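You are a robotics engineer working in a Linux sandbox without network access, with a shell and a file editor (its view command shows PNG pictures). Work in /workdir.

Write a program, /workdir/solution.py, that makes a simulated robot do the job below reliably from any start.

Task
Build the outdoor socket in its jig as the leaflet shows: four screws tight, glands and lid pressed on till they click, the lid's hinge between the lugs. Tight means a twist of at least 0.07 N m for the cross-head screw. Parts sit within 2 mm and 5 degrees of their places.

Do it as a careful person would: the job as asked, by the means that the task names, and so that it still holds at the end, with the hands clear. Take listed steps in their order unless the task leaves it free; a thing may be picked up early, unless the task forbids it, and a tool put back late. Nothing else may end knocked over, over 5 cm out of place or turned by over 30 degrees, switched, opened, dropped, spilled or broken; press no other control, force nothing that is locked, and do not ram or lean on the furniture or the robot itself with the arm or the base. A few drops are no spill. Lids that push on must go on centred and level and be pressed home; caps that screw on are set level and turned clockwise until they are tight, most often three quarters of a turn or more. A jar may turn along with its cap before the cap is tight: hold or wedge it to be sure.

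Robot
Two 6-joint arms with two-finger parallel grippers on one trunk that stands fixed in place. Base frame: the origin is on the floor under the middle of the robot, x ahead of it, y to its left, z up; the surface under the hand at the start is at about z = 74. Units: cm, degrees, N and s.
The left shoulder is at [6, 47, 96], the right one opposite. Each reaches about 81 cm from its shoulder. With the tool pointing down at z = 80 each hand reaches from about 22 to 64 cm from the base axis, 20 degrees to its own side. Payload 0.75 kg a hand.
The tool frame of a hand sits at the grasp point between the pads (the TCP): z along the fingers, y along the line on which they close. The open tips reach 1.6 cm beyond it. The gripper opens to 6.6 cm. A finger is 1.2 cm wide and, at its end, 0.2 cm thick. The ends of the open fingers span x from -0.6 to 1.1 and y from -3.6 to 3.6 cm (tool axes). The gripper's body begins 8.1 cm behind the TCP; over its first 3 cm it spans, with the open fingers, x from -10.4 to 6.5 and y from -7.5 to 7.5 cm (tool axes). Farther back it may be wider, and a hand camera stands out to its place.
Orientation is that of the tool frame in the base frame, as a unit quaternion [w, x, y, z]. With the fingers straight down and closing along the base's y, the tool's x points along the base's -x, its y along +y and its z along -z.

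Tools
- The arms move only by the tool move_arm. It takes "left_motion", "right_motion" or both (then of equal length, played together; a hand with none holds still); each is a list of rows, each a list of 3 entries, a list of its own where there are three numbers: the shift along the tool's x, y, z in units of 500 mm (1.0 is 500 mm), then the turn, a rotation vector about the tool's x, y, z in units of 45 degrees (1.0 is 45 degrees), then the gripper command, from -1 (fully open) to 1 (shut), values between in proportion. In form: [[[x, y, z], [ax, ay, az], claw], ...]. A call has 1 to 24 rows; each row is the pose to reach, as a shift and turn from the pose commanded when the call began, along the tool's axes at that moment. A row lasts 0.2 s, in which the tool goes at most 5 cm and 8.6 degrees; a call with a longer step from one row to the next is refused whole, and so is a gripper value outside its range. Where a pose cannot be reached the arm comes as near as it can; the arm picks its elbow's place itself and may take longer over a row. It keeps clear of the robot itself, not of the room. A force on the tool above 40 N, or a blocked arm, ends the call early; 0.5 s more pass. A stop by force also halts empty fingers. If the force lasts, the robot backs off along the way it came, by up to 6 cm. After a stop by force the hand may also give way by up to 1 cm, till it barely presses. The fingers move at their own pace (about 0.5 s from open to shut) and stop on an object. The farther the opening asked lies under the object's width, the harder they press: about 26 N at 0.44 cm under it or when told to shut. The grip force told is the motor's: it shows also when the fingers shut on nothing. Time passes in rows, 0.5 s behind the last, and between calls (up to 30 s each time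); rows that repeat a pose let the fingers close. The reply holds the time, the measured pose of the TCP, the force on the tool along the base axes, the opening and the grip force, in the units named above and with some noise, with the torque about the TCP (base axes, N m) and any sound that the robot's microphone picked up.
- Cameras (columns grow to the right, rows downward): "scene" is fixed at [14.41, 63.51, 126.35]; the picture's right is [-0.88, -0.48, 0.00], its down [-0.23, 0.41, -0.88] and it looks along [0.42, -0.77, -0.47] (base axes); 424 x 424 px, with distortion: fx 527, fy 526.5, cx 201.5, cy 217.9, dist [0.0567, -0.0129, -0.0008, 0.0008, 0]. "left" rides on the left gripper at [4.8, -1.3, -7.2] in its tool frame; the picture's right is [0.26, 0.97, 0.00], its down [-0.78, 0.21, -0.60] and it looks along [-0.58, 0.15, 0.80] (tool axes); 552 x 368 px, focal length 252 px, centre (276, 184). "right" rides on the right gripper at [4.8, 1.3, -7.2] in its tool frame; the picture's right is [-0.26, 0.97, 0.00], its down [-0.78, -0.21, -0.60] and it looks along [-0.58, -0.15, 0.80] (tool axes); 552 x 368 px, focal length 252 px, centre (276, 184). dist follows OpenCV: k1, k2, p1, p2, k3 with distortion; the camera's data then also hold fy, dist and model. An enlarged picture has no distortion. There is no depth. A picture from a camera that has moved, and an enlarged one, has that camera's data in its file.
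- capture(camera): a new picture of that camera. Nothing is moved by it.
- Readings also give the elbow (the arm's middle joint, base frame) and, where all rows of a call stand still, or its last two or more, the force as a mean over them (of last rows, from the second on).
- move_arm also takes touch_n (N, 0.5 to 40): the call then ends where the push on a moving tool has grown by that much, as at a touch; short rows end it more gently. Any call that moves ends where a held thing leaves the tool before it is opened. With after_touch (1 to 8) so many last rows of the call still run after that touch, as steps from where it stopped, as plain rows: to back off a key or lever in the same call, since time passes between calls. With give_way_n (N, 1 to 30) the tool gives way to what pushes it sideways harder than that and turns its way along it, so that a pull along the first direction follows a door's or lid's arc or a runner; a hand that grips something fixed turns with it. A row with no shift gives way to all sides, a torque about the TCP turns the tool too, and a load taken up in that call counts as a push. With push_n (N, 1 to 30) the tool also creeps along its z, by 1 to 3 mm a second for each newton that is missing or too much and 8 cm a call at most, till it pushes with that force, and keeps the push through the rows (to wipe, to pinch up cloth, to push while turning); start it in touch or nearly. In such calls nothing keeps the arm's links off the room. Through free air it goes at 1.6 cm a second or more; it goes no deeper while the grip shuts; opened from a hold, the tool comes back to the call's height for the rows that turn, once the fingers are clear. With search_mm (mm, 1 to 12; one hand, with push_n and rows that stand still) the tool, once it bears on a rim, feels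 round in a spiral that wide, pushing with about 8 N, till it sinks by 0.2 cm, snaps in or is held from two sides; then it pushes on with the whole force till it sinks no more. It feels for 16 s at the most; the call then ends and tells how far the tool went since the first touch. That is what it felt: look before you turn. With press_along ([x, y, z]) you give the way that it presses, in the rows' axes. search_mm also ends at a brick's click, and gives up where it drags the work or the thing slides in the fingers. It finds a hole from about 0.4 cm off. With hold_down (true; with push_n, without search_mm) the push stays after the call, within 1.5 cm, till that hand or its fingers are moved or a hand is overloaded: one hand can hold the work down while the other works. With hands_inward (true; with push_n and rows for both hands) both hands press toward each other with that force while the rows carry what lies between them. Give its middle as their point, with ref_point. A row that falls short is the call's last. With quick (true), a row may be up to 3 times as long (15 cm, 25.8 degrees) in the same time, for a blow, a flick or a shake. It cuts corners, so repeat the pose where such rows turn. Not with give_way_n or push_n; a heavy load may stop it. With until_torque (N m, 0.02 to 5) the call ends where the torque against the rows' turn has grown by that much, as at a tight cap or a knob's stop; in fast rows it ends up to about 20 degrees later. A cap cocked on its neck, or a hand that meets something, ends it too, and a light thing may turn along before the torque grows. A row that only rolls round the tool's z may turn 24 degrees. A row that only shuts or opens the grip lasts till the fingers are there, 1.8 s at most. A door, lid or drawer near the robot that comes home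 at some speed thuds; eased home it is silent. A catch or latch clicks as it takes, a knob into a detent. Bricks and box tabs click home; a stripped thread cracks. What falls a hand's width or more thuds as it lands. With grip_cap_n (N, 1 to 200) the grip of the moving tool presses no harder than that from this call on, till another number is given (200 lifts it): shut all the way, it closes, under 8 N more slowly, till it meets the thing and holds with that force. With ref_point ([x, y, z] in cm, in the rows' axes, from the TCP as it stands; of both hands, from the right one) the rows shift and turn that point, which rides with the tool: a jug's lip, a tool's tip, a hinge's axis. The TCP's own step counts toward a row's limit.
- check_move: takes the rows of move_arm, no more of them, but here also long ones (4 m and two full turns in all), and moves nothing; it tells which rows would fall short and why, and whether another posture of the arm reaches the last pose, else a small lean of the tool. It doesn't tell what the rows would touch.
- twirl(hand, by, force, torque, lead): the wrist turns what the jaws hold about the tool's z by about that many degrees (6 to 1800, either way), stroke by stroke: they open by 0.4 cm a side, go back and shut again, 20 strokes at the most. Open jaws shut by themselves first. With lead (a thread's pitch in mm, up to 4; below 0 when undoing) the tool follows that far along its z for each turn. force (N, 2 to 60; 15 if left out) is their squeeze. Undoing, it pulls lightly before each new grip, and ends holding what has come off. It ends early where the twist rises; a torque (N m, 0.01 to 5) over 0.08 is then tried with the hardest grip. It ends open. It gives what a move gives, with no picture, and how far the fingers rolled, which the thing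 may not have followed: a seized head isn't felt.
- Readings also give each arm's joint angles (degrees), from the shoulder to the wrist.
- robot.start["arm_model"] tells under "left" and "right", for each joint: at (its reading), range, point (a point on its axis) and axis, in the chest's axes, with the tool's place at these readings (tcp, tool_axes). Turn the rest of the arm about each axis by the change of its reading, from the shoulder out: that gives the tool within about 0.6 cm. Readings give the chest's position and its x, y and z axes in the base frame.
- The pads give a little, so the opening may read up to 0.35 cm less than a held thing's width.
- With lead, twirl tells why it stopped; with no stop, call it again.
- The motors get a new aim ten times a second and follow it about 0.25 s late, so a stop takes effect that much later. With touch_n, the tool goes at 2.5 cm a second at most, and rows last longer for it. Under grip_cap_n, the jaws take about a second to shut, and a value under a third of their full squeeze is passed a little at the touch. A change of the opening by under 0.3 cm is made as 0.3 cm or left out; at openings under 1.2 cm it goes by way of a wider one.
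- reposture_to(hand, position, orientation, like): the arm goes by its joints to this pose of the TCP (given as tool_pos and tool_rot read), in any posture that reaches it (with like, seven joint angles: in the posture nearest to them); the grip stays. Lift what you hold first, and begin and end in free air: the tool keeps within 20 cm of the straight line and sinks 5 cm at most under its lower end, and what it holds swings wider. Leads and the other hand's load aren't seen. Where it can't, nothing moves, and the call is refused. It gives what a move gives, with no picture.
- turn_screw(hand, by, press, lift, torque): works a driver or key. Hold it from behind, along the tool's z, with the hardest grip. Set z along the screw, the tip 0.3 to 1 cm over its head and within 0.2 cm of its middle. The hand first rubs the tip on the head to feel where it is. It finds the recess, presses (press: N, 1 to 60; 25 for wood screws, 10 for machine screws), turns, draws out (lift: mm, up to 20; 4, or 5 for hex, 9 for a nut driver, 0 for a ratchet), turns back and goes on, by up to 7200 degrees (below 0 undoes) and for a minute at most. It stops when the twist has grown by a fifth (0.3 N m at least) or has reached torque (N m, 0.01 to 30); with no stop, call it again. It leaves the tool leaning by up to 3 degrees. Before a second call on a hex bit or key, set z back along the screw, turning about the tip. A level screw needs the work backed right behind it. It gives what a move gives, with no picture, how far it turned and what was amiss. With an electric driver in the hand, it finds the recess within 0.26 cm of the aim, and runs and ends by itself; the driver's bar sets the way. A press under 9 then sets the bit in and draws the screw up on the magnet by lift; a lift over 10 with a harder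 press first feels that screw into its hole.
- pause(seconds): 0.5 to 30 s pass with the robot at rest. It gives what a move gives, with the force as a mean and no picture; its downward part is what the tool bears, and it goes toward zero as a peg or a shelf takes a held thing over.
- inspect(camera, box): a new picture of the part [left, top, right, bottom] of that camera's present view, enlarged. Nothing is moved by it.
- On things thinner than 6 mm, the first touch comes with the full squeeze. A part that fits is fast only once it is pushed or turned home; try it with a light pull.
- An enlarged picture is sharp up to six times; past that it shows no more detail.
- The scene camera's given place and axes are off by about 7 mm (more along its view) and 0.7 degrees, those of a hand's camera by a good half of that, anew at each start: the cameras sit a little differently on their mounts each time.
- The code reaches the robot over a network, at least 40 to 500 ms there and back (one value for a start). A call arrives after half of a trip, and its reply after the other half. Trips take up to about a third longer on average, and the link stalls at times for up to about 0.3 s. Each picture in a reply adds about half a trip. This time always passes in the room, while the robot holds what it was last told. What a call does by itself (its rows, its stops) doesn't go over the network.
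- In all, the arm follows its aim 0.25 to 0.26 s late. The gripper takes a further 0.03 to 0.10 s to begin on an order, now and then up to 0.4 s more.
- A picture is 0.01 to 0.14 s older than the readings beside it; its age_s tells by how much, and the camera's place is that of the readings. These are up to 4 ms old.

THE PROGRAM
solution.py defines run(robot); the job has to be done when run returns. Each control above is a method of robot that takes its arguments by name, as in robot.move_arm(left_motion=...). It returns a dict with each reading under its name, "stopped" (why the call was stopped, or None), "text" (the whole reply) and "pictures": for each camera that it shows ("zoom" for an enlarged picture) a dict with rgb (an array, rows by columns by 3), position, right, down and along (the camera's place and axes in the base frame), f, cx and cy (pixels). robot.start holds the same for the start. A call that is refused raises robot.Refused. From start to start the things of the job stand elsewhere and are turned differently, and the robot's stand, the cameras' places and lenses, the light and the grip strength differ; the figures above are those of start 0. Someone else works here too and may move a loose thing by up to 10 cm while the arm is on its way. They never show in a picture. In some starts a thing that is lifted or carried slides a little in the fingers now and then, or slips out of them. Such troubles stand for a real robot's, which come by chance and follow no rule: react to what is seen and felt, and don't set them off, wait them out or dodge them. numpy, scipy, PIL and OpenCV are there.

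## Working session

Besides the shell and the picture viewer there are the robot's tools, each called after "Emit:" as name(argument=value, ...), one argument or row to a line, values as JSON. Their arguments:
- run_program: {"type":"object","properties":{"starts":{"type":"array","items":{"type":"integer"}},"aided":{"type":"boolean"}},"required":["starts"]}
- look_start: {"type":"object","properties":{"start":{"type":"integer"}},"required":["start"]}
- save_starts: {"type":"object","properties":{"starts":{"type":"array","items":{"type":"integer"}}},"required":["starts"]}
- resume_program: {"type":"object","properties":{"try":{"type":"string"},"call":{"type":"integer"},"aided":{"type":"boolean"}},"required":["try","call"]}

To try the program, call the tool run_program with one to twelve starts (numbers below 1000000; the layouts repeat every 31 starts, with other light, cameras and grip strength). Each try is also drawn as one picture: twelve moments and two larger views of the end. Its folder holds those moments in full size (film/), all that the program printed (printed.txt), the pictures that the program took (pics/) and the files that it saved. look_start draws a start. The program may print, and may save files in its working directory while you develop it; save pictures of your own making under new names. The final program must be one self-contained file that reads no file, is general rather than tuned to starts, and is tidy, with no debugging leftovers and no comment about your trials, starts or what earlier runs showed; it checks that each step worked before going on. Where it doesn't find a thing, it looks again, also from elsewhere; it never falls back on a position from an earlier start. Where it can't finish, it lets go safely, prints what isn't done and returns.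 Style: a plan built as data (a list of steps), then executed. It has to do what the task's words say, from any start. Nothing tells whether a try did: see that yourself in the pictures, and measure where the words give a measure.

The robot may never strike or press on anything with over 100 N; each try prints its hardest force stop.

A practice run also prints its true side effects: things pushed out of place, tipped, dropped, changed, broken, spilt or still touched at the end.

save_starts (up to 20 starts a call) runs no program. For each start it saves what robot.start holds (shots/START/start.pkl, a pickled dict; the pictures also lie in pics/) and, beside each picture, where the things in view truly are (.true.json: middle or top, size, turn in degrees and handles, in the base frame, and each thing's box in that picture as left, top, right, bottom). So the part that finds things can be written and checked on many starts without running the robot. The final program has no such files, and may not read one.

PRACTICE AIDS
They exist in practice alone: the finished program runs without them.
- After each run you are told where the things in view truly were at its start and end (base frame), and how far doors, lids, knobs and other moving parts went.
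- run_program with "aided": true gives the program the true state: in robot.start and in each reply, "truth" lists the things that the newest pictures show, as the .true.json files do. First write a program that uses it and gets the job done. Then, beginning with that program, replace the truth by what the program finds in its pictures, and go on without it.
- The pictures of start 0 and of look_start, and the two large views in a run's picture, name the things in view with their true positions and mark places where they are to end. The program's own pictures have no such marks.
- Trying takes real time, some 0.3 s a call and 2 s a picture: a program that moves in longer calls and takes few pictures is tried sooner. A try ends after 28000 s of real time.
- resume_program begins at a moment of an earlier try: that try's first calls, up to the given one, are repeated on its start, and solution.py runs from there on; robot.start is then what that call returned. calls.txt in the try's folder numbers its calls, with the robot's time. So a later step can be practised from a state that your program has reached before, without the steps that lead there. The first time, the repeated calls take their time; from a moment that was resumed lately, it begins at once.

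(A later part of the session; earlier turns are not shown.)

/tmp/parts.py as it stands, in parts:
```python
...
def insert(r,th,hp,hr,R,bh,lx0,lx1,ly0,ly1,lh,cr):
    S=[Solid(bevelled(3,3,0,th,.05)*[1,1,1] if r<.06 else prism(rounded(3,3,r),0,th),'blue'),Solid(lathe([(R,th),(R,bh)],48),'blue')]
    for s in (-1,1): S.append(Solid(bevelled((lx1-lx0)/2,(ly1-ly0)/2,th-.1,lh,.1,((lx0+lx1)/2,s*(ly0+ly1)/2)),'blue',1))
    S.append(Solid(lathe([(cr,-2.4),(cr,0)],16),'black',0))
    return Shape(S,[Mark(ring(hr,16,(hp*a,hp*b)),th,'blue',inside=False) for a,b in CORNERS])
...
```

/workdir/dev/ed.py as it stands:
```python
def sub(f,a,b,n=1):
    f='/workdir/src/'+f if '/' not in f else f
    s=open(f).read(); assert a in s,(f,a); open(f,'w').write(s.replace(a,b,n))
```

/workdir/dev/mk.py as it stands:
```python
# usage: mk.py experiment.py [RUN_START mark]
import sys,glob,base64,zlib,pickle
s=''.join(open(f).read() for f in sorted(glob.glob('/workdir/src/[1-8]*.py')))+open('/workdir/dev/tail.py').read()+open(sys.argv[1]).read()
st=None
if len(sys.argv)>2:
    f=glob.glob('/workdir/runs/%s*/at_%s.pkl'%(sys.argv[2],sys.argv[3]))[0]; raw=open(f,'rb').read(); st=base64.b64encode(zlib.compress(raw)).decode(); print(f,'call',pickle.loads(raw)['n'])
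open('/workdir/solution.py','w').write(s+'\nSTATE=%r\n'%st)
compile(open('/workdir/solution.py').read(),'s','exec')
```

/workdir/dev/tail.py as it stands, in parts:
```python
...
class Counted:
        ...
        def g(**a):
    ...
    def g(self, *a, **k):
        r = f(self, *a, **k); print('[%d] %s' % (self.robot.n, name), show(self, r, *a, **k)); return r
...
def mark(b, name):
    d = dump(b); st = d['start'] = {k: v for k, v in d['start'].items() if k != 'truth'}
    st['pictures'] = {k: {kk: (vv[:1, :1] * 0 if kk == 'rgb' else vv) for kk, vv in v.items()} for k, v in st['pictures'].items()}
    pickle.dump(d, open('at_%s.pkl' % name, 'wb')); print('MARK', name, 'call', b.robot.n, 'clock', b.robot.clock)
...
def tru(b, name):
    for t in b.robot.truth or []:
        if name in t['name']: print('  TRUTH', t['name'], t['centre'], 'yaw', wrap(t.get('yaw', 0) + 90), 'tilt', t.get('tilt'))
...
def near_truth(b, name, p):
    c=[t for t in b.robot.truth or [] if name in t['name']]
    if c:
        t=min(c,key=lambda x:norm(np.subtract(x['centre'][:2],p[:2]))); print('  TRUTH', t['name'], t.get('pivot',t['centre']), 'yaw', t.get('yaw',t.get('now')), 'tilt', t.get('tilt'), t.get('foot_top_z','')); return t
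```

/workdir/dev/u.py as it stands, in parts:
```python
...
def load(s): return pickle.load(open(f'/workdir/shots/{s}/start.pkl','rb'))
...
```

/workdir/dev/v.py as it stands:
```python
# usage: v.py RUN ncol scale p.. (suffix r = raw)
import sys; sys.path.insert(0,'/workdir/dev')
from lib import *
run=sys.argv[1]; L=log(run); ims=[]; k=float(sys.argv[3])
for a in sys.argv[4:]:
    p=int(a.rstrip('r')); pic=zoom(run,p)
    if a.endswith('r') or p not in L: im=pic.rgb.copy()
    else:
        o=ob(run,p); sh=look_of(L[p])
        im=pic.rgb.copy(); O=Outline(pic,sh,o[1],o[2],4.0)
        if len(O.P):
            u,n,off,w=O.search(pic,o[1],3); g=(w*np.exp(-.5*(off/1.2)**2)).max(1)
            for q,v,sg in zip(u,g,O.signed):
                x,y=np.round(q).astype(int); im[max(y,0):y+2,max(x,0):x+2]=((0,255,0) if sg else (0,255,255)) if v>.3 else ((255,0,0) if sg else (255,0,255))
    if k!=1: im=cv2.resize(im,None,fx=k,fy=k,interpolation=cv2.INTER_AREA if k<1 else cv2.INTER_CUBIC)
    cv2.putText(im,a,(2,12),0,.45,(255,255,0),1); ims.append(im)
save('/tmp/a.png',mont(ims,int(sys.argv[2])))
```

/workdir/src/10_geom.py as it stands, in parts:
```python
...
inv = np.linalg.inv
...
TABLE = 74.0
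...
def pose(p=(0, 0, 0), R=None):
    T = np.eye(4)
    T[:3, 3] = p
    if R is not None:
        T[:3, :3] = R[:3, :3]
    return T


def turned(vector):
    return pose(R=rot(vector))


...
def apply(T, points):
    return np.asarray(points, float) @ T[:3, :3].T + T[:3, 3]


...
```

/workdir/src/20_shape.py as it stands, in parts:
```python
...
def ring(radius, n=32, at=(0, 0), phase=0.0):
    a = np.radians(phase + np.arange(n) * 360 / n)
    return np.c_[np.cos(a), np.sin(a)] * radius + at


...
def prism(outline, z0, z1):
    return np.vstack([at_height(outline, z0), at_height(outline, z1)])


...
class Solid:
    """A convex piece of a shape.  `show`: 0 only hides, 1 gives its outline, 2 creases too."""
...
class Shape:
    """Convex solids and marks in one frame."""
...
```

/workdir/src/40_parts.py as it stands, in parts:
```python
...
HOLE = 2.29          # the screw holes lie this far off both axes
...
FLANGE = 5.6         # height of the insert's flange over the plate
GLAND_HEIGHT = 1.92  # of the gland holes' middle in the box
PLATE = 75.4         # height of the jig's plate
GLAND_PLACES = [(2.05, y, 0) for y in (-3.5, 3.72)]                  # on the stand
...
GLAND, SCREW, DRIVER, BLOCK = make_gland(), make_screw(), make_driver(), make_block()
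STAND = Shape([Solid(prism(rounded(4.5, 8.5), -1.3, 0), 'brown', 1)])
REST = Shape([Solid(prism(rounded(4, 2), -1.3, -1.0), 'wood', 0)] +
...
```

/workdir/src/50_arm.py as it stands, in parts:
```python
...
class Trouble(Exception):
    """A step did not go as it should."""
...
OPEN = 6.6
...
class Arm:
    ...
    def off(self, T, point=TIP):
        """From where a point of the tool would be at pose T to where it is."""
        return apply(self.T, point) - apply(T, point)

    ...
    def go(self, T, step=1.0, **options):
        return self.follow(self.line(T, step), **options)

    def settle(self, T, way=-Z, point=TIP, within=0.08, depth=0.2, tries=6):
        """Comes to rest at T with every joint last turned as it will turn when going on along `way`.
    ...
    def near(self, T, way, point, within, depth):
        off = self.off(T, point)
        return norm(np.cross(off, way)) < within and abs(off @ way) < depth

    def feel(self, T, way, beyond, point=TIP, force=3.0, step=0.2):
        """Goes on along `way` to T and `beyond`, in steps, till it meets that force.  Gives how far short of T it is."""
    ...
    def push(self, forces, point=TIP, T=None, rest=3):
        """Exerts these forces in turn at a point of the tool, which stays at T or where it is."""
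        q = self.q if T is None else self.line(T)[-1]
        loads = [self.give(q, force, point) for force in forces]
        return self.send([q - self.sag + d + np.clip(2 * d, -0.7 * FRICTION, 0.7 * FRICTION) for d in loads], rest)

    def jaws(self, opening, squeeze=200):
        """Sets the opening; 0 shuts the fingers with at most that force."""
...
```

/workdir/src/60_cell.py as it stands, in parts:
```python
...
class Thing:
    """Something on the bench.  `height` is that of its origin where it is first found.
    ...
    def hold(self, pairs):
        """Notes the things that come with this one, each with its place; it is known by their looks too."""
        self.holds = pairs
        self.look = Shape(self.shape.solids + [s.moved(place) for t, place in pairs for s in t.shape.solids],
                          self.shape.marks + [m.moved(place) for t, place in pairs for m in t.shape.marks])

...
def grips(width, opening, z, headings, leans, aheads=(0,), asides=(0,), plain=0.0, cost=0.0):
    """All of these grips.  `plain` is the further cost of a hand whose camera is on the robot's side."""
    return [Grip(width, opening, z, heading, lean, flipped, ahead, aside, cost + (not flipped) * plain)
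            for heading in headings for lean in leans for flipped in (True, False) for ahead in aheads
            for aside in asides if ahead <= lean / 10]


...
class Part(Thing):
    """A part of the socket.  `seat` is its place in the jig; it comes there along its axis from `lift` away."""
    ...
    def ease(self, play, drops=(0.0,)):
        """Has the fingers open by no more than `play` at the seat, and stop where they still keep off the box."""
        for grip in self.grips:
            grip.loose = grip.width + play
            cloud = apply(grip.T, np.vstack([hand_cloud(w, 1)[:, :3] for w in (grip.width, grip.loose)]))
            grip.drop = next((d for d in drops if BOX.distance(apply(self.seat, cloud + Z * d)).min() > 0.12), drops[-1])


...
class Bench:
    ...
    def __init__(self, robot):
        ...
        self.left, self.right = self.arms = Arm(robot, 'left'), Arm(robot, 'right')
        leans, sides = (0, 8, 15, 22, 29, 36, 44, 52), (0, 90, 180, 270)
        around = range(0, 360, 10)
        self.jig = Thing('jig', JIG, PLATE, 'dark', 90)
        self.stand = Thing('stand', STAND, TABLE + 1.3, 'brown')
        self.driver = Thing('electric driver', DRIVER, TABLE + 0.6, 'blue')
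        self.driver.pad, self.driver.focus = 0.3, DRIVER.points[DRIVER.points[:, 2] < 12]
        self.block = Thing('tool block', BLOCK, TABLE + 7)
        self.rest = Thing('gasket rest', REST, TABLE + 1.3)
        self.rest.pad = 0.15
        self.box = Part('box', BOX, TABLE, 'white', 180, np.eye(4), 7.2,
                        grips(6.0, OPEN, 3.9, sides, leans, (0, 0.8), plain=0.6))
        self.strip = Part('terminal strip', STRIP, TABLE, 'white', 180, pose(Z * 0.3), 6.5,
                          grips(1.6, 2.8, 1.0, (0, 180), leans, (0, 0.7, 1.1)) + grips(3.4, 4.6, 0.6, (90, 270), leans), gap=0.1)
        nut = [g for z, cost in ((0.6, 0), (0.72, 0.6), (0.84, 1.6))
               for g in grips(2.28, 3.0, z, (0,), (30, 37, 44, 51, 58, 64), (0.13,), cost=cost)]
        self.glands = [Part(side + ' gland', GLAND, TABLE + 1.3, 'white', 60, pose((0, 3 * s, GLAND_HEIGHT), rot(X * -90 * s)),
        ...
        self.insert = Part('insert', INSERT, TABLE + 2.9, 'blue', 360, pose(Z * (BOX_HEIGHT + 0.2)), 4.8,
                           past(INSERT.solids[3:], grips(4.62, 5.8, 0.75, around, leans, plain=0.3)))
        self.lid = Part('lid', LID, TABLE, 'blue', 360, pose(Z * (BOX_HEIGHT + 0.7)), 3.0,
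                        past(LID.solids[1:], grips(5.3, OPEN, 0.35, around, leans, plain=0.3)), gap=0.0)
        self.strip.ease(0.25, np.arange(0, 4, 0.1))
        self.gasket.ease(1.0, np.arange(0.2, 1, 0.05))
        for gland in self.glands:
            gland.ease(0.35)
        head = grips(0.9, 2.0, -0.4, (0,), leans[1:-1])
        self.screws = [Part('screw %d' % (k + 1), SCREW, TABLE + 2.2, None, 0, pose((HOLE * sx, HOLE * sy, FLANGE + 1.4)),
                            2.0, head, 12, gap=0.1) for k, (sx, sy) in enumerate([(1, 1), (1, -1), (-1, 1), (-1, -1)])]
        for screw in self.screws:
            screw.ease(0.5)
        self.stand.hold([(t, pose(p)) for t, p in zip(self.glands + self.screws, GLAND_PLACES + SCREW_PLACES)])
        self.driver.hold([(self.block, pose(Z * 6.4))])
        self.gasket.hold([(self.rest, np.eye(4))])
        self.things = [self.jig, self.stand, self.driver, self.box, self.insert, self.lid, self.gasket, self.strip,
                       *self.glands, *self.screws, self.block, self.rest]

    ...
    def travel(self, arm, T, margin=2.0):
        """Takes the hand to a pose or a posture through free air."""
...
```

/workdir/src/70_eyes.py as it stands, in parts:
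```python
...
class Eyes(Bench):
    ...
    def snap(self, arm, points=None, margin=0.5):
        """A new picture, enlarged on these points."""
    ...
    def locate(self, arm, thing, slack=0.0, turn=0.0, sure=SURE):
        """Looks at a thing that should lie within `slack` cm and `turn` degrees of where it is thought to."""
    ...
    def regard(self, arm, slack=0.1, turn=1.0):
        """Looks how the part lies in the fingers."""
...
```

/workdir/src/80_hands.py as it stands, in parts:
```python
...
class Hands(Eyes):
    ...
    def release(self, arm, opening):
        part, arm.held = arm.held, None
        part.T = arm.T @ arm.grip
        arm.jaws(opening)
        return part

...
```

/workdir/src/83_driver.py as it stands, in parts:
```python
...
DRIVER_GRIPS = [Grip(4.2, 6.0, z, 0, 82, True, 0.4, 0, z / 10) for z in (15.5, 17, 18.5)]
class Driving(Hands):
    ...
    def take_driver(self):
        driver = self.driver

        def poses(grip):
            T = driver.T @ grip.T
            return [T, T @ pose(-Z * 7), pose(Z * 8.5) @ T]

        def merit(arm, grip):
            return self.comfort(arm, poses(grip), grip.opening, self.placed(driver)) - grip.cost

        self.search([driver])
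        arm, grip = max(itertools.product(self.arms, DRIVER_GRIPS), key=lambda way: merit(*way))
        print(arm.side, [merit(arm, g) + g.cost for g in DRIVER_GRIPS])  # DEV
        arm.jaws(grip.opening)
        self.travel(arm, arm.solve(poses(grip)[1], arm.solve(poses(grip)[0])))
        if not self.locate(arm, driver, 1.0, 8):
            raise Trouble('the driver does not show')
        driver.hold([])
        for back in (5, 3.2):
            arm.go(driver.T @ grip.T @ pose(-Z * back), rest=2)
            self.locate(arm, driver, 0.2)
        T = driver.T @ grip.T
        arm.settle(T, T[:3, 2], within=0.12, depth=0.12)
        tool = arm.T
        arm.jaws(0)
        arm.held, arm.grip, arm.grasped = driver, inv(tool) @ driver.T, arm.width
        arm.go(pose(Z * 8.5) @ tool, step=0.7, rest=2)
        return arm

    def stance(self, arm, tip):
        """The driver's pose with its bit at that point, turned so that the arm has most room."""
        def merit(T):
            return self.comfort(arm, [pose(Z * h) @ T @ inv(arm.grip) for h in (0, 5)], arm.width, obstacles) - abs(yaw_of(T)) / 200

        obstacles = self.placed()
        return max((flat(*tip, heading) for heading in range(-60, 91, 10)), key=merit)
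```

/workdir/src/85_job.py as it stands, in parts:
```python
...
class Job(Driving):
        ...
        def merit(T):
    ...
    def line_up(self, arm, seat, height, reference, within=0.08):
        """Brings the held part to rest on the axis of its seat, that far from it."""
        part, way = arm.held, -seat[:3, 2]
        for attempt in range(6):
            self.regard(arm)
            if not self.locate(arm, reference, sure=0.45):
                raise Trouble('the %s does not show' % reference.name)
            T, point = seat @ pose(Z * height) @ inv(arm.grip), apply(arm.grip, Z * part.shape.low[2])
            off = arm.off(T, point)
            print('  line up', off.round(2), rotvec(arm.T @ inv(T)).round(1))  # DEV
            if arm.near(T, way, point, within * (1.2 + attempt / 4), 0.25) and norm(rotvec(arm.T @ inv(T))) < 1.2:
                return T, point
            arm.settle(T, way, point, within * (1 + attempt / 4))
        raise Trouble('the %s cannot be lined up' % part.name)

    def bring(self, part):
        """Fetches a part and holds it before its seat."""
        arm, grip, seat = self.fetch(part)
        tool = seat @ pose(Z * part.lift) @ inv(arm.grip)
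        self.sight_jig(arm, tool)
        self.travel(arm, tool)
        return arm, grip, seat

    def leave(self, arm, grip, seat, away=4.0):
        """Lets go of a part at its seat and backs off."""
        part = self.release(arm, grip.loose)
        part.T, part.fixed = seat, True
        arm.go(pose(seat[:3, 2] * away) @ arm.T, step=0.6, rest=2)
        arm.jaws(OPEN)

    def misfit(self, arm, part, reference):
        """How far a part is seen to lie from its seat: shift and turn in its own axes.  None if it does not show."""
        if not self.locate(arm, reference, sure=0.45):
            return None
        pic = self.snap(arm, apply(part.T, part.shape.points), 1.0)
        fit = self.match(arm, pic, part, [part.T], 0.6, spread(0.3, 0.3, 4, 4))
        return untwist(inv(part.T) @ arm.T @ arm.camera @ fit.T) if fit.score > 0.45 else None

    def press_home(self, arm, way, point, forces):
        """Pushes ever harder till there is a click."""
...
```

```bash
cd /workdir
grep -E "feel|TRUTH|plan|line up|MARK|pick" runs/041*/printed.txt | sed 's/TRUTH cross-head//' | cut -c1-150
```

```text
[391] plan ('screw 1', 'right', 22, array([ 0. , -0. , -0.4]), 'n', array([52.91, -2.37]), 82, array([ 0.05,  0.37, -0.93]), True)
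[407] pick (True, 0.82, array([-0.1 , -0.  , -0.06, -4.25,  1.2 , -0.04]))
   screw [52.7, -2.6, 83.2] yaw 174.0 tilt 1 [82.2, 84.2]
  line up [0.02 0.15 0.89] [-0.3  0.3  0. ]
  line up [0.18 0.17 1.01] [-0.1 -0.4  0.1]
  line up [ 0.01 -0.05 -0.18] [ 0.3  0.3 -0.2]
   screw [52.7, -2.9, 82.2] yaw 173.0 tilt 1 [81.2, 83.2]
MARK lined1 call 430 clock 722.5
   feel left 0.42 short 0.38 [ 0.04 -0.11  0.38] [-1.9 -1.1 -0.1]
   feel left 0.17 short 0.36 [ 0.15 -0.04  0.36] [-0.7 -0.1  0.4]
   feel left -0.08 short -0.12 [ 0.13 -0.05 -0.12] [1.1 0.8 2.8]
   screw [52.8, -2.9, 81.4] yaw 173.0 tilt 3 [80.4, 82.4]
   screw [52.8, -2.6, 81.4] yaw 176.0 tilt 16 [80.3, 82.5]
MARK screw1 call 438 clock 734.2
[438] plan ('screw 2', 'right', 15, array([-0. ,  0. , -0.4]), 'n', array([52.91, -6.95]), 68, array([ 0.1 ,  0.24, -0.97]), True)
[451] pick (True, 0.79, array([ 0.08, -0.01, -0.09,  0.56,  3.06,  0.06]))
   screw [52.8, -7.5, 83.2] yaw 162.0 tilt 1 [82.2, 84.2]
  line up [ 0.14 -0.11  0.86] [-0.8  0.3 -0.2]
  line up [0.06 0.05 0.16] [ 0.2 -0.2 -0. ]
  line up [ 0.01 -0.02  0.04] [ 0.3 -0.1  0.1]
   screw [52.7, -7.4, 82.4] yaw 163.0 tilt 1 [81.4, 83.4]
MARK lined2 call 470 clock 786.8
   feel left 0.64 short 0.62 [ 0.03 -0.03  0.62] [ 0.1  0.  -0.2]
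   feel left 0.39 short 0.02 [-0.18 -0.22  0.02] [-1.5 -1.6 -0.4]
   feel left 0.14 short -0.16 [-0.17 -0.25 -0.16] [-2.3 -2.  -0. ]
   feel left -0.11 short -0.48 [-0.09 -0.22 -0.48] [-2.8 -1.8 -0.3]
   feel left -0.36 short -0.51 [-0.02 -0.16 -0.51] [-1.5 -1.3  0.5]
   feel left -0.61 short -0.59 [ 0.02 -0.12 -0.59] [-1.5 -1.2  0.9]
   screw [52.7, -7.4, 80.9] yaw 163.0 tilt 12 [79.8, 82.0]
   screw [52.7, -7.3, 80.8] yaw 151.0 tilt 0 [79.8, 81.8]
MARK screw2 call 481 clock 802.7
[481] plan ('screw 3', 'right', 15, array([-0. ,  0. , -0.4]), 'n', array([48.33, -2.37]), -8, array([ 0.26, -0.03, -0.97]), True)
[497] pick (True, 0.82, array([-0.18, -0.01, -0.02,  1.25, -0.19, -0.12]))
   screw [48.3, -2.9, 83.1] yaw 82.0 tilt 0 [82.1, 84.1]
  line up [ 0.17 -0.14  0.81] [-0.5 -0.2 -0.8]
  line up [-0.04 -0.01 -0.25] [ 0.3  0.5 -0. ]
   screw [48.1, -2.8, 82.1] yaw 83.0 tilt 1 [81.1, 83.1]
MARK lined3 call 513 clock 856.0
   feel left 0.35 short 0.52 [-0.03  0.02  0.52] [-1.2 -2.1 -0. ]
   feel left 0.10 short 0.41 [-0.01  0.05  0.41] [-1.3 -1.9  0.3]
   feel left -0.15 short 0.19 [0.01 0.06 0.19] [-1.2 -1.7 -0.1]
   feel left -0.40 short -0.30 [-0.05 -0.05 -0.3 ] [-0.6 -0.7  0.3]
   feel left -0.65 short -0.43 [-0.02 -0.   -0.43] [-0.7 -1.4  0.4]
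   screw [48.1, -2.7, 81.1] yaw 83.0 tilt 0 [80.1, 82.1]
   screw [48.1, -2.8, 80.8] yaw 83.0 tilt 0 [79.8, 81.8]
MARK screw3 call 523 clock 870.2
[523] plan ('screw 4', 'right', 8, array([ 0. ,  0. , -0.4]), 'n', array([48.33, -6.95]), 45, array([ 0.1 ,  0.1 , -0.99]), True)
[543] pick (True, 0.84, array([-0.06, -0.  ,  0.02, -0.48, -0.34,  0.07]))
   screw [48.0, -7.6, 83.0] yaw 135.0 tilt 1 [82.0, 84.0]
  line up [-0.11 -0.33  0.68] [-0.6  0.  -0.5]
  line up [-0.06 -0.08 -0.16] [-0.3  0.4 -0.3]
  line up [-0.03 -0.02 -0.11] [-0.1  0.1 -0.2]
   screw [48.1, -7.3, 82.2] yaw 135.0 tilt 1 [81.2, 83.2]
MARK lined4 call 563 clock 939.6
   feel left 0.49 short 0.45 [-0.01 -0.05  0.45] [-0.1 -0.2 -0.4]
   feel left 0.24 short 0.34 [ 0.05 -0.01  0.34] [0.4 0.  0.1]
   feel left -0.01 short 0.04 [ 0.04 -0.01  0.04] [-0.1  0.  -0.2]
   feel left -0.26 short -0.09 [ 0.11  0.03 -0.09] [-0.1  0.1  1.9]
   feel left -0.51 short -0.13 [ 0.21  0.14 -0.13] [0.  1.3 4.8]
   screw [48.3, -7.2, 81.4] yaw 135.0 tilt 5 [80.3, 82.4]
   screw [48.1, -7.3, 80.8] yaw 125.0 tilt 0 [79.8, 81.8]
MARK screw4 call 573 clock 955.1
MARK end call 573 clock 955.1
```

```bash
cd /workdir && export OMP_NUM_THREADS=1 OPENBLAS_NUM_THREADS=1 && grep -l SLIP runs/*/printed.txt; grep -h "SLIP\|TROUBLE" runs/*/printed.txt | sort | uniq -c; cat > /tmp/ed1.py <<'EOF'
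import sys; sys.path.insert(0,'/workdir/dev')
from ed import sub
sub('60_cell.py','''        head = grips(0.9, 2.0, -0.4, (0,), leans[1:-1])
        self.screws = [Part('screw %d' % (k + 1), SCREW, TABLE + 2.2, None, 0, pose((HOLE * sx, HOLE * sy, FLANGE + 1.4)),
                            2.0, head, 12, gap=0.1) for k, (sx, sy) in enumerate([(1, 1), (1, -1), (-1, 1), (-1, -1)])]
        for screw in self.screws:
            screw.ease(0.5)
''','''        head = [g for g in grips(0.9, 2.0, -0.4, (0,), leans[1:-1]) if not g.flipped]
        self.screws = [Part('screw %d' % (k + 1), SCREW, TABLE + 2.2, None, 0, pose((HOLE * sx, HOLE * sy, FLANGE + 0.8)),
                            2.6, head, 12, gap=0.1) for k, (sx, sy) in enumerate([(1, 1), (1, -1), (-1, 1), (-1, -1)])]
        for screw in self.screws:
            screw.ease(0.5, (0.4,))
''')
sub('83_driver.py','''        print(arm.side, [merit(arm, g) + g.cost for g in DRIVER_GRIPS])  # DEV
''','')
sub('83_driver.py','''        arm.go(pose(Z * 8.5) @ tool, step=0.7, rest=2)
        return arm
''','''        arm.go(pose(Z * 8.5) @ tool, step=0.7, rest=2)
        self.regard(arm, 0.3, 2)
        return arm
''')
EOF
python3 /tmp/ed1.py
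cat >> src/85_job.py <<'EOF'

    def seat_screw(self, screw):
        arm, grip, seat = self.bring(screw)
        for _ in range(4):
            T, point = self.line_up(arm, seat, 1.45, self.jig, 0.04)
            if arm.feel(seat @ inv(arm.grip), -Z, 0.0, point, force=2.0, step=0.25) < 0.38:
                break
            arm.go(pose(Z * 0.3) @ T, step=0.4)
        self.leave(arm, grip, seat)
        print(self.misfit(arm, screw, self.jig))

    def drive(self, screw):
        """Runs a screw in till the driver's clutch clicks."""
        arm = self.holder(self.driver) or self.take_driver()
        hole = apply(self.jig.T, screw.seat[:3, 3])
        head = self.stance(arm, hole)
        self.travel(arm, pose(Z * 2) @ head @ inv(arm.grip))
        if self.locate(arm, self.jig, sure=0.45) and self.locate(arm, screw, 0.2):
            head[:2, 3] += np.clip(screw.T[:3, 3] - hole, -0.08, 0.08)[:2]
        _, tip = self.line_up(arm, head, 0.6, self.jig, 0.15)
        T = head @ inv(arm.grip)
        arm.settle(pose(-Z * 0.1) @ T, point=tip, within=0.08, depth=0.15)
        arm.heard, forces = '', np.linspace(2, 12, 5)
        for _ in range(8):
            arm.push([-Z * force for force in forces], tip, pose(Z * arm.off(T, tip)[2]) @ T, rest=10)
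            forces = [12]
            if 'click' in arm.heard:
                break
        depth = -arm.off(T, tip)[2]
        print('   drive', arm.off(T, tip), arm.force)  # DEV
        arm.push([-Z * 6, -Z * 2], tip)
        unwound = arm.T @ arm.grip @ turned(Z * 3) @ inv(arm.grip)
        arm.go(unwound, step=0.3, rest=2)
        arm.go(pose(Z * 1.8) @ unwound, step=0.25, rest=2)
        if 'click' not in arm.heard or not 0.55 < depth < 1.05:
            raise Trouble('%s did not run in tight' % screw.name)
        screw.T = pose(hole - Z * 0.43)

    def stow_driver(self):
        arm = self.holder(self.driver)
        home = self.block.T @ pose(-Z * 6.4)
        self.travel(arm, pose(Z * 8.4) @ home @ inv(arm.grip))
        self.snap(arm)
        self.regard(arm)
        self.locate(arm, self.block, 0.5, 4)

    def holder(self, thing):
        return next((arm for arm in self.arms if arm.held is thing), None)

    def seat_lid(self):
        arm, grip, seat = self.bring(self.lid)
        self.line_up(arm, seat, 1.8, self.jig, 0.15)
        _, point = self.line_up(arm, seat, 0.9, self.jig, 0.05)
        arm.heard = ''
        arm.feel(seat @ inv(arm.grip), -Z, 0.2, point, force=4)
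        print(self.press_home(arm, -Z, point, (8, 12, 16)))
        self.leave(arm, grip, seat)
        print(self.misfit(arm, self.lid, self.jig))
EOF
cat > dev/e16.py <<'EOF'
def experiment(b):
    arm=b.right
    for s in b.screws: s.T=b.jig.T@s.seat@pose(-Z*0.43)
    s=b.screws[0]; s.T=b.jig.T@s.seat
    near_truth(b,'head screw',s.T[:3,3])
    try: b.drive(s)
    except Trouble as e: print(e)
    b.snap(arm); near_truth(b,'head screw',s.T[:3,3]); near_truth(b,'shaft',s.T[:3,3])
    b.stow_driver(); tru(b,'block'); near_truth(b,'shaft',s.T[:3,3]); print(b.block.T[:3,3], (arm.T@arm.grip)[:3,3]); mark(b,'block')
EOF
python3 dev/mk.py dev/e16.py 044 driven4
```

```text
      1 TROUBLE could not get hold of the gasket
      1 TROUBLE could not get hold of the right gland
      1 TROUBLE the box slipped out of the fingers
      1 TROUBLE the terminal strip cannot be lined up
      5 TROUBLE there is no free way for the right arm
/workdir/runs/044_start18/at_driven4.pkl call 696
```

Emit:
resume_program(
  try="044_start18",
  call=696,
  aided=true,
)

```text
start 18: the program ran to its end; ended at 1175 s after 27 calls; force stops 0; side effects: os rack power is still touched; picture: runs/045_start18/film.png
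truly, at the start (base frame, cm): large socket box middle [41.2, 9.0, 76.5], turned 131.0 degrees; terminal strip middle [38.4, -3.5, 74.7], turned 76.0 degrees; large gasket middle [44.5, 32.6, 75.4], turned -95.0 degrees; large socket insert middle [36.5, -11.1, 76.2], turned 169.0 degrees; large cable gland middle [45.9, -25.0, 75.5], turned 96.0 degrees; large cable gland middle [46.6, -32.2, 75.5], turned 96.0 degrees; cross-head screw middle [41.6, -23.6, 75.2], turned 96.0 degrees; cross-head screw middle [41.9, -27.2, 75.2], turned 96.0 degrees; large socket lid middle [46.6, 22.0, 74.6], turned 105.0 degrees; electric cross screwdriver middle [60.5, -20.8, 89.9], turned -88.0 degrees; way bar (green end pushed in: it drives in; red: o middle [60.0, -20.8, 84.8], slid to 0.5 (shut -0.5, open 0.5); screw stand middle [44.3, -28.9, 74.6], turned -84.0 degrees; cross screwdriver middle [60.8, -29.1, 84.1], turned -88.0 degrees; electric cross screwdriver shaft middle [60.5, -20.8, 79.5], turned to -0.0 degrees (shut 0.0, open 360.0); tool block middle [60.7, -25.0, 77.5], turned -88.0 degrees; gasket rest middle [44.5, 32.6, 74.6], turned -95.0 degrees
truly, at the end (base frame, cm): large socket box middle [50.4, -5.0, 77.9], turned 90.0 degrees; large socket insert middle [50.6, -4.9, 79.9], turned -90.0 degrees; large cable gland middle [50.4, -1.7, 77.3], turned -180.0 degrees; large socket lid middle [46.6, 22.0, 74.6], turned 105.0 degrees; electric cross screwdriver middle [59.7, -19.5, 98.5], turned -84.0 degrees; way bar (green end pushed in: it drives in; red: o middle [59.2, -19.6, 93.5], slid to 0.5 (shut -0.5, open 0.5); electric cross screwdriver shaft middle [59.7, -19.5, 88.1], turned to -13083.2 degrees (shut 0.0, open 360.0); cross screwdriver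 middle [60.8, -29.1, 84.1], turned -87.0 degrees; tool block middle [60.5, -25.0, 77.5], turned -87.0 degrees; screw stand middle [44.6, -28.5, 74.6], turned -85.0 degrees; spring clip middle [45.4, 43.4, 77.7], turned -90.0 degrees; gasket rest middle [44.5, 32.6, 74.6], turned -95.0 degrees; outdoor socket leaflet middle [78.7, 6.7, 87.3], turned -91.0 degrees; spring clip middle [45.4, 47.8, 77.7], turned -90.0 degrees; pillar thumb nut middle [45.4, 52.2, 76.7], turned 90.0 degrees; peg strip middle [45.4, 50.0, 75.1], turned -90.0 degrees
truly, parts that move: way bar (green end pushed in: it drives in; red: o slides from -5 (shut) to 5 (open) mm: 5 at the start, 5 to 5 on the way, 5 at the end; electric cross screwdriver shaft turns from 0 (shut) to 360 (open) degrees: -0 at the start, -13083.2 to -0 on the way, -13083.2 at the end
  [699 p1] r sees jig 0.87 n700 reach 1.4 d [ 0.1  -0.13  0.02] [-0.2 -0.3 -0.5]
  [700 p2] r sees screw 1 0.72 n94 reach 0.4 d [-0.15 -0.05 -0.05] [ 0. -0.  0.]
  [701 p3] r sees electric driver 0.91 n493 reach 0.2 d [0.07 0.07 0.  ] [ 0.2 -0.3  0.3]
  [702 p4] r sees jig 0.83 n836 reach 0.2 d [-0.03 -0.01 -0.  ] [-0.  0.  0.]
  line up [0.03 0.12 1.51] [ 0.3 -0.1  0.6]
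[703] settle (array([ 0.08,  0.01, -0.02]), array([-0.3 ,  0.34, -0.04]))
  [704 p5] r sees electric driver 0.90 n498 reach 0.2 d [ 0.01 -0.   -0.  ] [-0. -0.  0.]
  [705 p6] r sees jig 0.84 n881 reach 0.3 d [0.01 0.02 0.01] [0.  0.  0.1]
  line up [-0.02 -0.1  -0.03] [-0.3  0.3 -0.1]
[711] settle (array([-0.05, -0.02, -0.07]), array([-0.22, -0.21,  0.13]))
  [714]  heard: click
   drive [-0.04 -0.42 -0.79] [-1.95 -2.59 10.49]
  TRUTH cross-head screw [52.7, -2.7, 80.4] yaw -15.0 tilt 0 [79.4, 81.4]
  TRUTH electric cross screwdriver shaft [52.5, -3.2, 82.5] yaw -13083.2 tilt None 
  [722 p9] r sees electric driver 0.83 n496 reach 0.2 d [-0.03 -0.09  0.02] [-0.3  0.1 -0.1]
  [723 p10] r sees tool block 0.00 n0 reach 3.2 d [0. 0. 0.] [ 0. -0. -0.]
  TRUTH tool block [60.5, -25.0, 77.5] yaw 3.0 tilt 0
  TRUTH electric cross screwdriver shaft [59.7, -19.5, 83.2] yaw -13083.2 tilt None 
[ 59.93 -18.92  81.  ] [ 59.78 -19.17  82.96]
MARK block call 723 clock 1174.2
MARK end call 723 clock 1174.2
```

```bash
cd /workdir && export OMP_NUM_THREADS=1 OPENBLAS_NUM_THREADS=1 && python3 dev/v.py 045 3 1 2 7r 8r 9 10r
```

```text
(no output)
```

View /tmp/a.png

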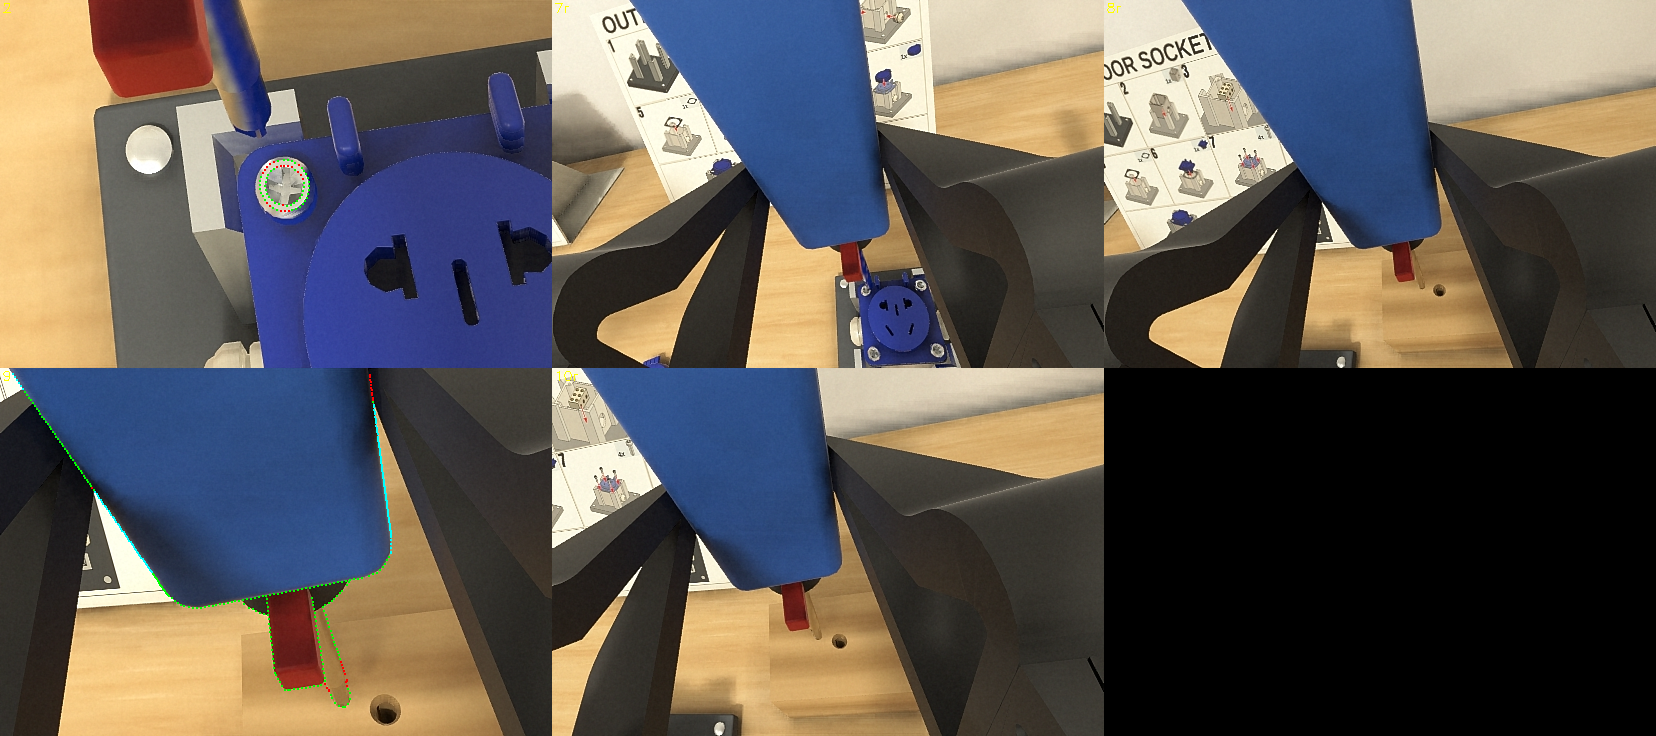

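```bash
cd /workdir && export OMP_NUM_THREADS=1 OPENBLAS_NUM_THREADS=1 && cat > /tmp/ed1.py <<'EOF'
import sys; sys.path.insert(0,'/workdir/dev')
from ed import sub
sub('40_parts.py','''STAND = Shape(''','''BORE = Shape([Solid(prism(ring(0.55), -0.1, 0), 'wood', 0)], BLOCK.marks)
STAND = Shape(''')
sub('60_cell.py','''        self.rest = Thing(''','''        self.bore = Thing('hole in the tool block', BORE, TABLE + 7, period=0)
        self.rest = Thing(''')
sub('60_cell.py','''        self.driver.hold([(self.block, pose(Z * 6.4))])''','''        self.driver.hold([(self.block, pose(Z * BORE_DEPTH))])''')
sub('40_parts.py','''PLATE = 75.4 ''','''BORE_DEPTH = 6.4     # how deep the driver's bit stands in the tool block
PLATE = 75.4 ''')
sub('83_driver.py','''        tool = arm.T
        arm.jaws(0)
''','''        tool, self.at_block = arm.T, (arm.shift.copy(), arm.tilt)
        arm.jaws(0)
''')
sub('85_job.py','''        part, way = arm.held, -seat[:3, 2]
''','''        part, way, place = arm.held, -seat[:3, 2], inv(reference.T) @ seat
''')
sub('85_job.py','''            T, point = seat @ pose(Z * height) @ inv(arm.grip), apply''','''            T, point = reference.T @ place @ pose(Z * height) @ inv(arm.grip), apply''')
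sub('85_job.py','''        arm.settle(pose(-Z * 0.1) @ T, point=tip, within=0.08, depth=0.15)
''','''        for _ in range(4):
            arm.settle(pose(-Z * 0.1) @ T, point=tip, within=0.08, depth=0.15)
            arm.feel(T, -Z, 1.0, tip, force=1.5)
            if arm.near(T, Z, tip, 0.2, 1.0):
                break
''')
sub('85_job.py','''        depth = -arm.off(T, tip)[2]
''','''        sunk = arm.near(pose(-Z * 0.8) @ T, Z, tip, 0.3, 0.25)
''')
sub('85_job.py','''or not 0.55 < depth < 1.05:''','''or not sunk:''')
sub('85_job.py','''        home = self.block.T @ pose(-Z * 6.4)
        self.travel(arm, pose(Z * 8.4) @ home @ inv(arm.grip))
        self.snap(arm)
        self.regard(arm)
        self.locate(arm, self.block, 0.5, 4)
''','''        arm.shift, arm.tilt = self.at_block[0].copy(), self.at_block[1]
        self.bore.T = self.block.T
        self.travel(arm, pose(Z * 2.5) @ self.bore.T @ inv(arm.grip))
        if not self.locate(arm, self.bore, 1.2):
            raise Trouble('the hole in the tool block does not show')
        above, tip = self.line_up(arm, self.bore.T, 0.8, self.bore, 0.12)
        self.block.T = self.bore.T
        if arm.feel(pose(-Z * (0.8 + BORE_DEPTH)) @ above, -Z, 1.0, tip, force=4.5, step=0.4) > 1:
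            arm.go(above, step=0.5)
            raise Trouble('the driver does not go into the tool block')
        self.release(arm, OPEN)
        arm.go(arm.T @ pose(-Z * 7), rest=2)
''')
EOF
python3 /tmp/ed1.py
cat > dev/e16.py <<'EOF'
def experiment(b):
    arm=b.right
    for s in b.screws: s.T=b.jig.T@s.seat@pose(-Z*0.43)
    e=pickle.loads(base64.b64decode(E)); b.at_block=e
    s=b.screws[0]; s.T=b.jig.T@s.seat
    near_truth(b,'head screw',s.T[:3,3])
    try: b.drive(s)
    except Trouble as e: print(e)
    b.snap(arm); near_truth(b,'head screw',s.T[:3,3]); near_truth(b,'shaft',s.T[:3,3])
    b.stow_driver(); b.snap(arm); tru(b,'block'); tru(b,'electric'); mark(b,'stowed')
    b.seat_lid(); tru(b,'lid'); tru(b,'insert'); mark(b,'lid')
EOF
python3 - <<'EOF'
import pickle,base64
d=pickle.load(open('/workdir/runs/042_start18/at_driver.pkl','rb')); a=d['arms'][1]
open('/workdir/dev/e16.py','a').write('E=%r\n'%base64.b64encode(pickle.dumps((a['shift'],a['tilt']))).decode())
EOF
python3 dev/mk.py dev/e16.py 044 driven4
```

```text
/workdir/runs/044_start18/at_driven4.pkl call 696
```

Emit:
resume_program(
  try="044_start18",
  call=696,
  aided=true,
)

```text
start 18: the program crashed; ended at 1282 s after 98 calls; force stops 0; side effects: none; picture: runs/046_start18/film.png
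truly, at the start (base frame, cm): large socket box middle [41.2, 9.0, 76.5], turned 131.0 degrees; terminal strip middle [38.4, -3.5, 74.7], turned 76.0 degrees; large gasket middle [44.5, 32.6, 75.4], turned -95.0 degrees; large socket insert middle [36.5, -11.1, 76.2], turned 169.0 degrees; large cable gland middle [45.9, -25.0, 75.5], turned 96.0 degrees; large cable gland middle [46.6, -32.2, 75.5], turned 96.0 degrees; cross-head screw middle [41.6, -23.6, 75.2], turned 96.0 degrees; cross-head screw middle [41.9, -27.2, 75.2], turned 96.0 degrees; large socket lid middle [46.6, 22.0, 74.6], turned 105.0 degrees; electric cross screwdriver middle [60.5, -20.8, 89.9], turned -88.0 degrees; way bar (green end pushed in: it drives in; red: o middle [60.0, -20.8, 84.8], slid to 0.5 (shut -0.5, open 0.5); screw stand middle [44.3, -28.9, 74.6], turned -84.0 degrees; cross screwdriver middle [60.8, -29.1, 84.1], turned -88.0 degrees; electric cross screwdriver shaft middle [60.5, -20.8, 79.5], turned to -0.0 degrees (shut 0.0, open 360.0); tool block middle [60.7, -25.0, 77.5], turned -88.0 degrees; gasket rest middle [44.5, 32.6, 74.6], turned -95.0 degrees
truly, at the end (base frame, cm): large socket box middle [50.4, -5.0, 77.9], turned 90.0 degrees; large socket insert middle [50.5, -5.0, 79.9], turned -90.0 degrees; large cable gland middle [50.4, -1.7, 77.3], turned 180.0 degrees; large socket lid middle [29.1, 2.5, 74.6], turned -91.0 degrees; gasket rest middle [44.5, 32.6, 74.6], turned -95.0 degrees; screw stand middle [44.6, -28.5, 74.6], turned -85.0 degrees; spring clip middle [45.4, 43.4, 77.7], turned -90.0 degrees; spring clip middle [45.4, 47.8, 77.7], turned -90.0 degrees; way bar (green end pushed in: it drives in; red: o middle [60.0, -20.6, 84.9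], slid to 0.5 (shut -0.5, open 0.5); pillar thumb nut middle [45.4, 52.2, 76.7], turned 90.0 degrees; peg strip middle [45.4, 50.0, 75.1], turned -90.0 degrees; electric cross screwdriver middle [60.6, -20.5, 89.9], turned -88.0 degrees; tool block middle [60.6, -25.0, 77.5], turned -88.0 degrees; terminal cover middle [55.9, 39.5, 75.0], turned -90.0 degrees; pillar thumb nut middle [45.4, 56.6, 76.7], turned 90.0 degrees
truly, parts that move: way bar (green end pushed in: it drives in; red: o slides from -5 (shut) to 5 (open) mm: 5 at the start, 5 to 5 on the way, 5 at the end; electric cross screwdriver shaft turns from 0 (shut) to 360 (open) degrees: -0 at the start, -9561.7 to -0 on the way, -9559.3 at the end
 -0.12 -0.09] [ 0.6  0.1 -0.1]
  [792 p21] r sees lid 0.90 n318 reach 0.3 d [-0.03 -0.   -0.01] [ 0.1 -0.   0. ]
MARK end call 794 clock 1281.4
Traceback (most recent call last):
  File "solution.py", line 1812, in run
    try: experiment(b)
         ~~~~~~~~~~^^^
  File "solution.py", line 1835, in experiment
    b.seat_lid(); tru(b,'lid'); tru(b,'insert'); mark(b,'lid')
    ~~~~~~~~~~^^
  File "solution.py", line 1726, in seat_lid
    arm, grip, seat = self.bring(self.lid)
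                      ~~~~~~~~~~^^^^^^^^^^
  File "solution.py", line 1594, in bring
    arm, grip, seat = self.fetch(part)
                      ~~~~~~~~~~^^^^^^
  File "solution.py", line 1486, in fetch
    if not self.pick(arm, part, grip):
           ~~~~~~~~~^^^^^^^^^^^^^^^^^
  File "solution.py", line 1772, in g
    r = f(self, *a, **k); print('[%d] %s' % (self.robot.n, name), show(self, r, *a, **k)); return r
  File "solution.py", line 1445, in pick
    arm.settle(goal, goal[:3, 2], within=0.15, depth=0.1, tries=8)
    ~~~~~~~~~~^^^^^^^^^^^^^^^^^^^^^^^^^^^^^^^^^^^^^^^^^^^^^^^^^^^^
  File "solution.py", line 1772, in g
    r = f(self, *a, **k); print('[%d] %s' % (self.robot.n, name), show(self, r, *a, **k)); return r
  File "solution.py", line 799, in settle
    stopped = self.follow(lead + [q + back * k for k in (1, 0.65, 0.35, 0.15, 0)], learn=max(0.8 / (1 + attempt / 2), 0.3), rest=2)
  File "solution.py", line 1782, in _f
    r = _follow(self, path, learn, rest, **o)
  File "solution.py", line 779, in follow
    stopped = self.send(aims, rest, **options)
  File "solution.py", line 759, in send
    self.reset()
    ~~~~~~~~~~^^
  File "solution.py", line 767, in reset
    self.read(self.robot.reposture_to(hand=self.side, position=self.reading[:3, 3].tolist(),
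              ~~~~~~~~~~~~~~~~~~~~~~~^^^^^^^^^^^^^^^^^^^^^^^^^^^^^^^^^^^^^^^^^^^^^^^^^^^^^^^
  File "solution.py", line 1747, in g
    r = f(**a)
Refused: it found no way there; nothing moved
```

```bash
cd /workdir && head -70 runs/046*/printed.txt | cut -c1-150
```

```text
  [699 p1] r sees jig 0.87 n696 reach 1.4 d [ 0.17 -0.11  0.02] [-0.2 -0.4 -0.4]
  [700 p2] r sees screw 1 0.77 n95 reach 0.4 d [-0.15 -0.05 -0.04] [ 0. -0. -0.]
  [701 p3] r sees electric driver 0.92 n485 reach 0.2 d [0.07 0.06 0.  ] [ 0.2 -0.2  0.3]
  [702 p4] r sees jig 0.85 n830 reach 0.2 d [-0.02 -0.01 -0.01] [-0.  0.  0.]
  line up [0.07 0.09 1.51] [ 0.4 -0.   0.3]
[705] settle (array([-0.05,  0.03,  0.06]), array([ 0.1 , -0.  ,  0.11]))
  [706 p5] r sees electric driver 0.90 n496 reach 0.2 d [ 0.01 -0.   -0.  ] [-0. -0. -0.]
  [707 p6] r sees jig 0.83 n871 reach 0.3 d [-0.05  0.02  0.01] [0.1 0.1 0. ]
  line up [0.   0.04 0.05] [ 0.  -0.1  0.1]
[708] settle (array([0.01, 0.01, 0.09]), array([-0.04, -0.14,  0.17]))
   feel left -0.21 short -0.20 [-0.   -0.06 -0.2 ] [-0.2 -0.4  0. ]
   feel left -0.41 short -0.41 [ 0.04 -0.12 -0.41] [-0.4 -0.3 -0.1]
   feel left -0.61 short -0.53 [-0.01 -0.04 -0.53] [ 0.4 -0.   0.5]
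   feel left -0.81 short -0.63 [ 0.04 -0.04 -0.63] [0.4 0.2 0.7]
   feel left -1.01 short -0.68 [ 0.08  0.02 -0.68] [-0.6  1.   2.4]
  [714]  heard: click
   drive [ 0.01 -0.04 -0.78] [ 1.14  0.21 11.21]
  TRUTH cross-head screw [52.7, -2.7, 80.4] yaw -16.0 tilt 0 [79.4, 81.4]
  TRUTH electric cross screwdriver shaft [52.7, -2.7, 82.6] yaw -9561.7 tilt None 
  [721 p8] r sees hole in the tool block 0.96 n45 reach 4.0 d [ 0.27 -0.53  0.04] [-0.2  0.  -0. ]
  [722 p9] r sees electric driver 0.83 n493 reach 0.2 d [ 0.03 -0.02  0.02] [-0.1 -0.1 -0.1]
  [723 p10] r sees hole in the tool block 0.95 n60 reach 2.8 d [0.   0.01 0.  ] [ 0.  -0.7 -0.2]
  line up [-0.38  0.47  1.56] [ 0.3  0.3 -0.1]
[726] settle (array([-0.04, -0.  ,  0.08]), array([-0.07, -0.04,  0.32]))
  [727 p11] r sees electric driver 0.81 n499 reach 0.2 d [ 0.  0. -0.] [ 0. -0.  0.]
  [728 p12] r sees hole in the tool block 0.98 n51 reach 2.7 d [-0.06 -0.   -0.02] [ 0.  -0.4 -0. ]
  line up [ 0.04 -0.02  0.1 ] [-0.1 -0.   0.3]
   feel left 6.90 short 6.84 [-0.01 -0.09  6.84] [0.4 0.  0.6]
   feel left 6.50 short 6.46 [ 0.06 -0.12  6.46] [ 0.7 -0.1  0.1]
   feel left 6.10 short 6.10 [ 0.02 -0.14  6.1 ] [ 0.5 -0.5  0.1]
   feel left 5.70 short 5.61 [-0.04 -0.11  5.61] [0.  0.1 0. ]
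   feel left 5.30 short 5.43 [-0.   -0.07  5.43] [-0.   0.2  0.2]
   feel left 4.90 short 4.96 [-0.02 -0.09  4.96] [0.2 0.1 0.4]
   feel left 4.50 short 4.61 [ 0.04 -0.08  4.61] [-0.1  0.6  0.3]
   feel left 4.10 short 4.03 [ 0.02 -0.09  4.03] [0.1 0.2 0.6]
   feel left 3.70 short 3.80 [-0.05 -0.08  3.8 ] [0.9 0.4 0.2]
   feel left 3.30 short 3.50 [-0.12 -0.06  3.5 ] [0.4 0.7 0.7]
   feel left 2.90 short 2.99 [-0.06 -0.03  2.99] [ 0.2  0.1 -0.1]
   feel left 2.50 short 2.55 [-0.06 -0.03  2.55] [-0.4  0.5  0.3]
   feel left 2.10 short 2.19 [-0.08 -0.01  2.19] [0.1 0.5 0.1]
   feel left 1.70 short 1.79 [-0.09 -0.04  1.79] [-0.   0.2  0.5]
   feel left 1.30 short 1.39 [-0.1  -0.01  1.39] [0.1 0.8 0.2]
   feel left 0.90 short 1.01 [-0.13 -0.05  1.01] [0.2 0.5 0.4]
   feel left 0.50 short 0.70 [-0.02  0.02  0.7 ] [-1.7 -2.4  0.2]
   feel left 0.10 short 0.29 [0.07 0.05 0.29] [-3.2 -1.4  0.3]
   feel left -0.30 short 0.09 [0.11 0.03 0.09] [-4.  -1.4  1.9]
   feel left -0.70 short 0.08 [0.31 0.08 0.08] [-5.2 -3.3  4.1]
   feel left -1.10 short 0.06 [0.58 0.17 0.06] [-5.7 -3.   5.9]
[750] jaws (6.6, 6.58)
  TRUTH tool block [60.6, -25.0, 77.5] yaw 2.0 tilt 0
  TRUTH electric cross screwdriver [60.6, -20.5, 89.9] yaw 2.0 tilt 2
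  TRUTH electric cross screwdriver shaft [60.4, -20.7, 79.5] yaw 90.0 tilt None
MARK stowed call 752 clock 1208.5
[752] plan ('lid', 'left', 0, array([0.  , 0.  , 0.35]), 'F', array([29.,  3.]), 0, array([ 0.,  0., -1.]), False)
[753] jaws (6.6, 6.6)
  [756 p14] l sees lid 0.95 n181 reach 3.2 d [-0.04  0.62  0.21] [-0.7 -0.9  0.8]
  [758 p15] l sees lid 0.86 n317 reach 0.3 d [ 0.03  0.01 -0.  ] [-0.2  0.3  0.1]
[760] settle (array([-0.1 , -0.01, -0.09]), array([-0.09,  0.03, -0.11]))
[762] jaws (0, 5.23)
  [764 p16] l sees lid 0.90 n312 reach 0.3 d [0.01 0.   0.12] [ 0.5 -1.  -0. ]
[764] pick (True, 5.23, array([-0.11, -0.  ,  0.21, -0.3 ,  1.13,  0.11]))
  [768 p17] l sees lid 0.84 n308 reach 0.2 d [-0.01  0.   -0.01] [-0.3  0.3 -0.3]
   feel left 1.07 short 1.07 [0.17 0.02 1.07] [-0.1  0.5  0.4]
   feel left 0.87 short 0.85 [0.16 0.04 0.85] [-0.6  0.7  0.3]
   feel left 0.67 short 0.57 [0.12 0.08 0.57] [-1.1  1.2  0.2]
   feel left 0.47 short 0.23 [0.02 0.26 0.23] [-1.   2.1  0.3]
   feel left 0.27 short 0.05 [-0.01  0.32  0.05] [-1.8  3.   1.1]
   feel left 0.07 short 0.03 [0.05 0.2  0.03] [-1.4  3.6  3. ]
   feel left -0.13 short -0.02 [ 0.08  0.12 -0.02] [-0.9  2.3  2.8]
   feel left -0.33 short -0.09 [ 0.09  0.11 -0.09] [-0.7  2.8  4.7]
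```

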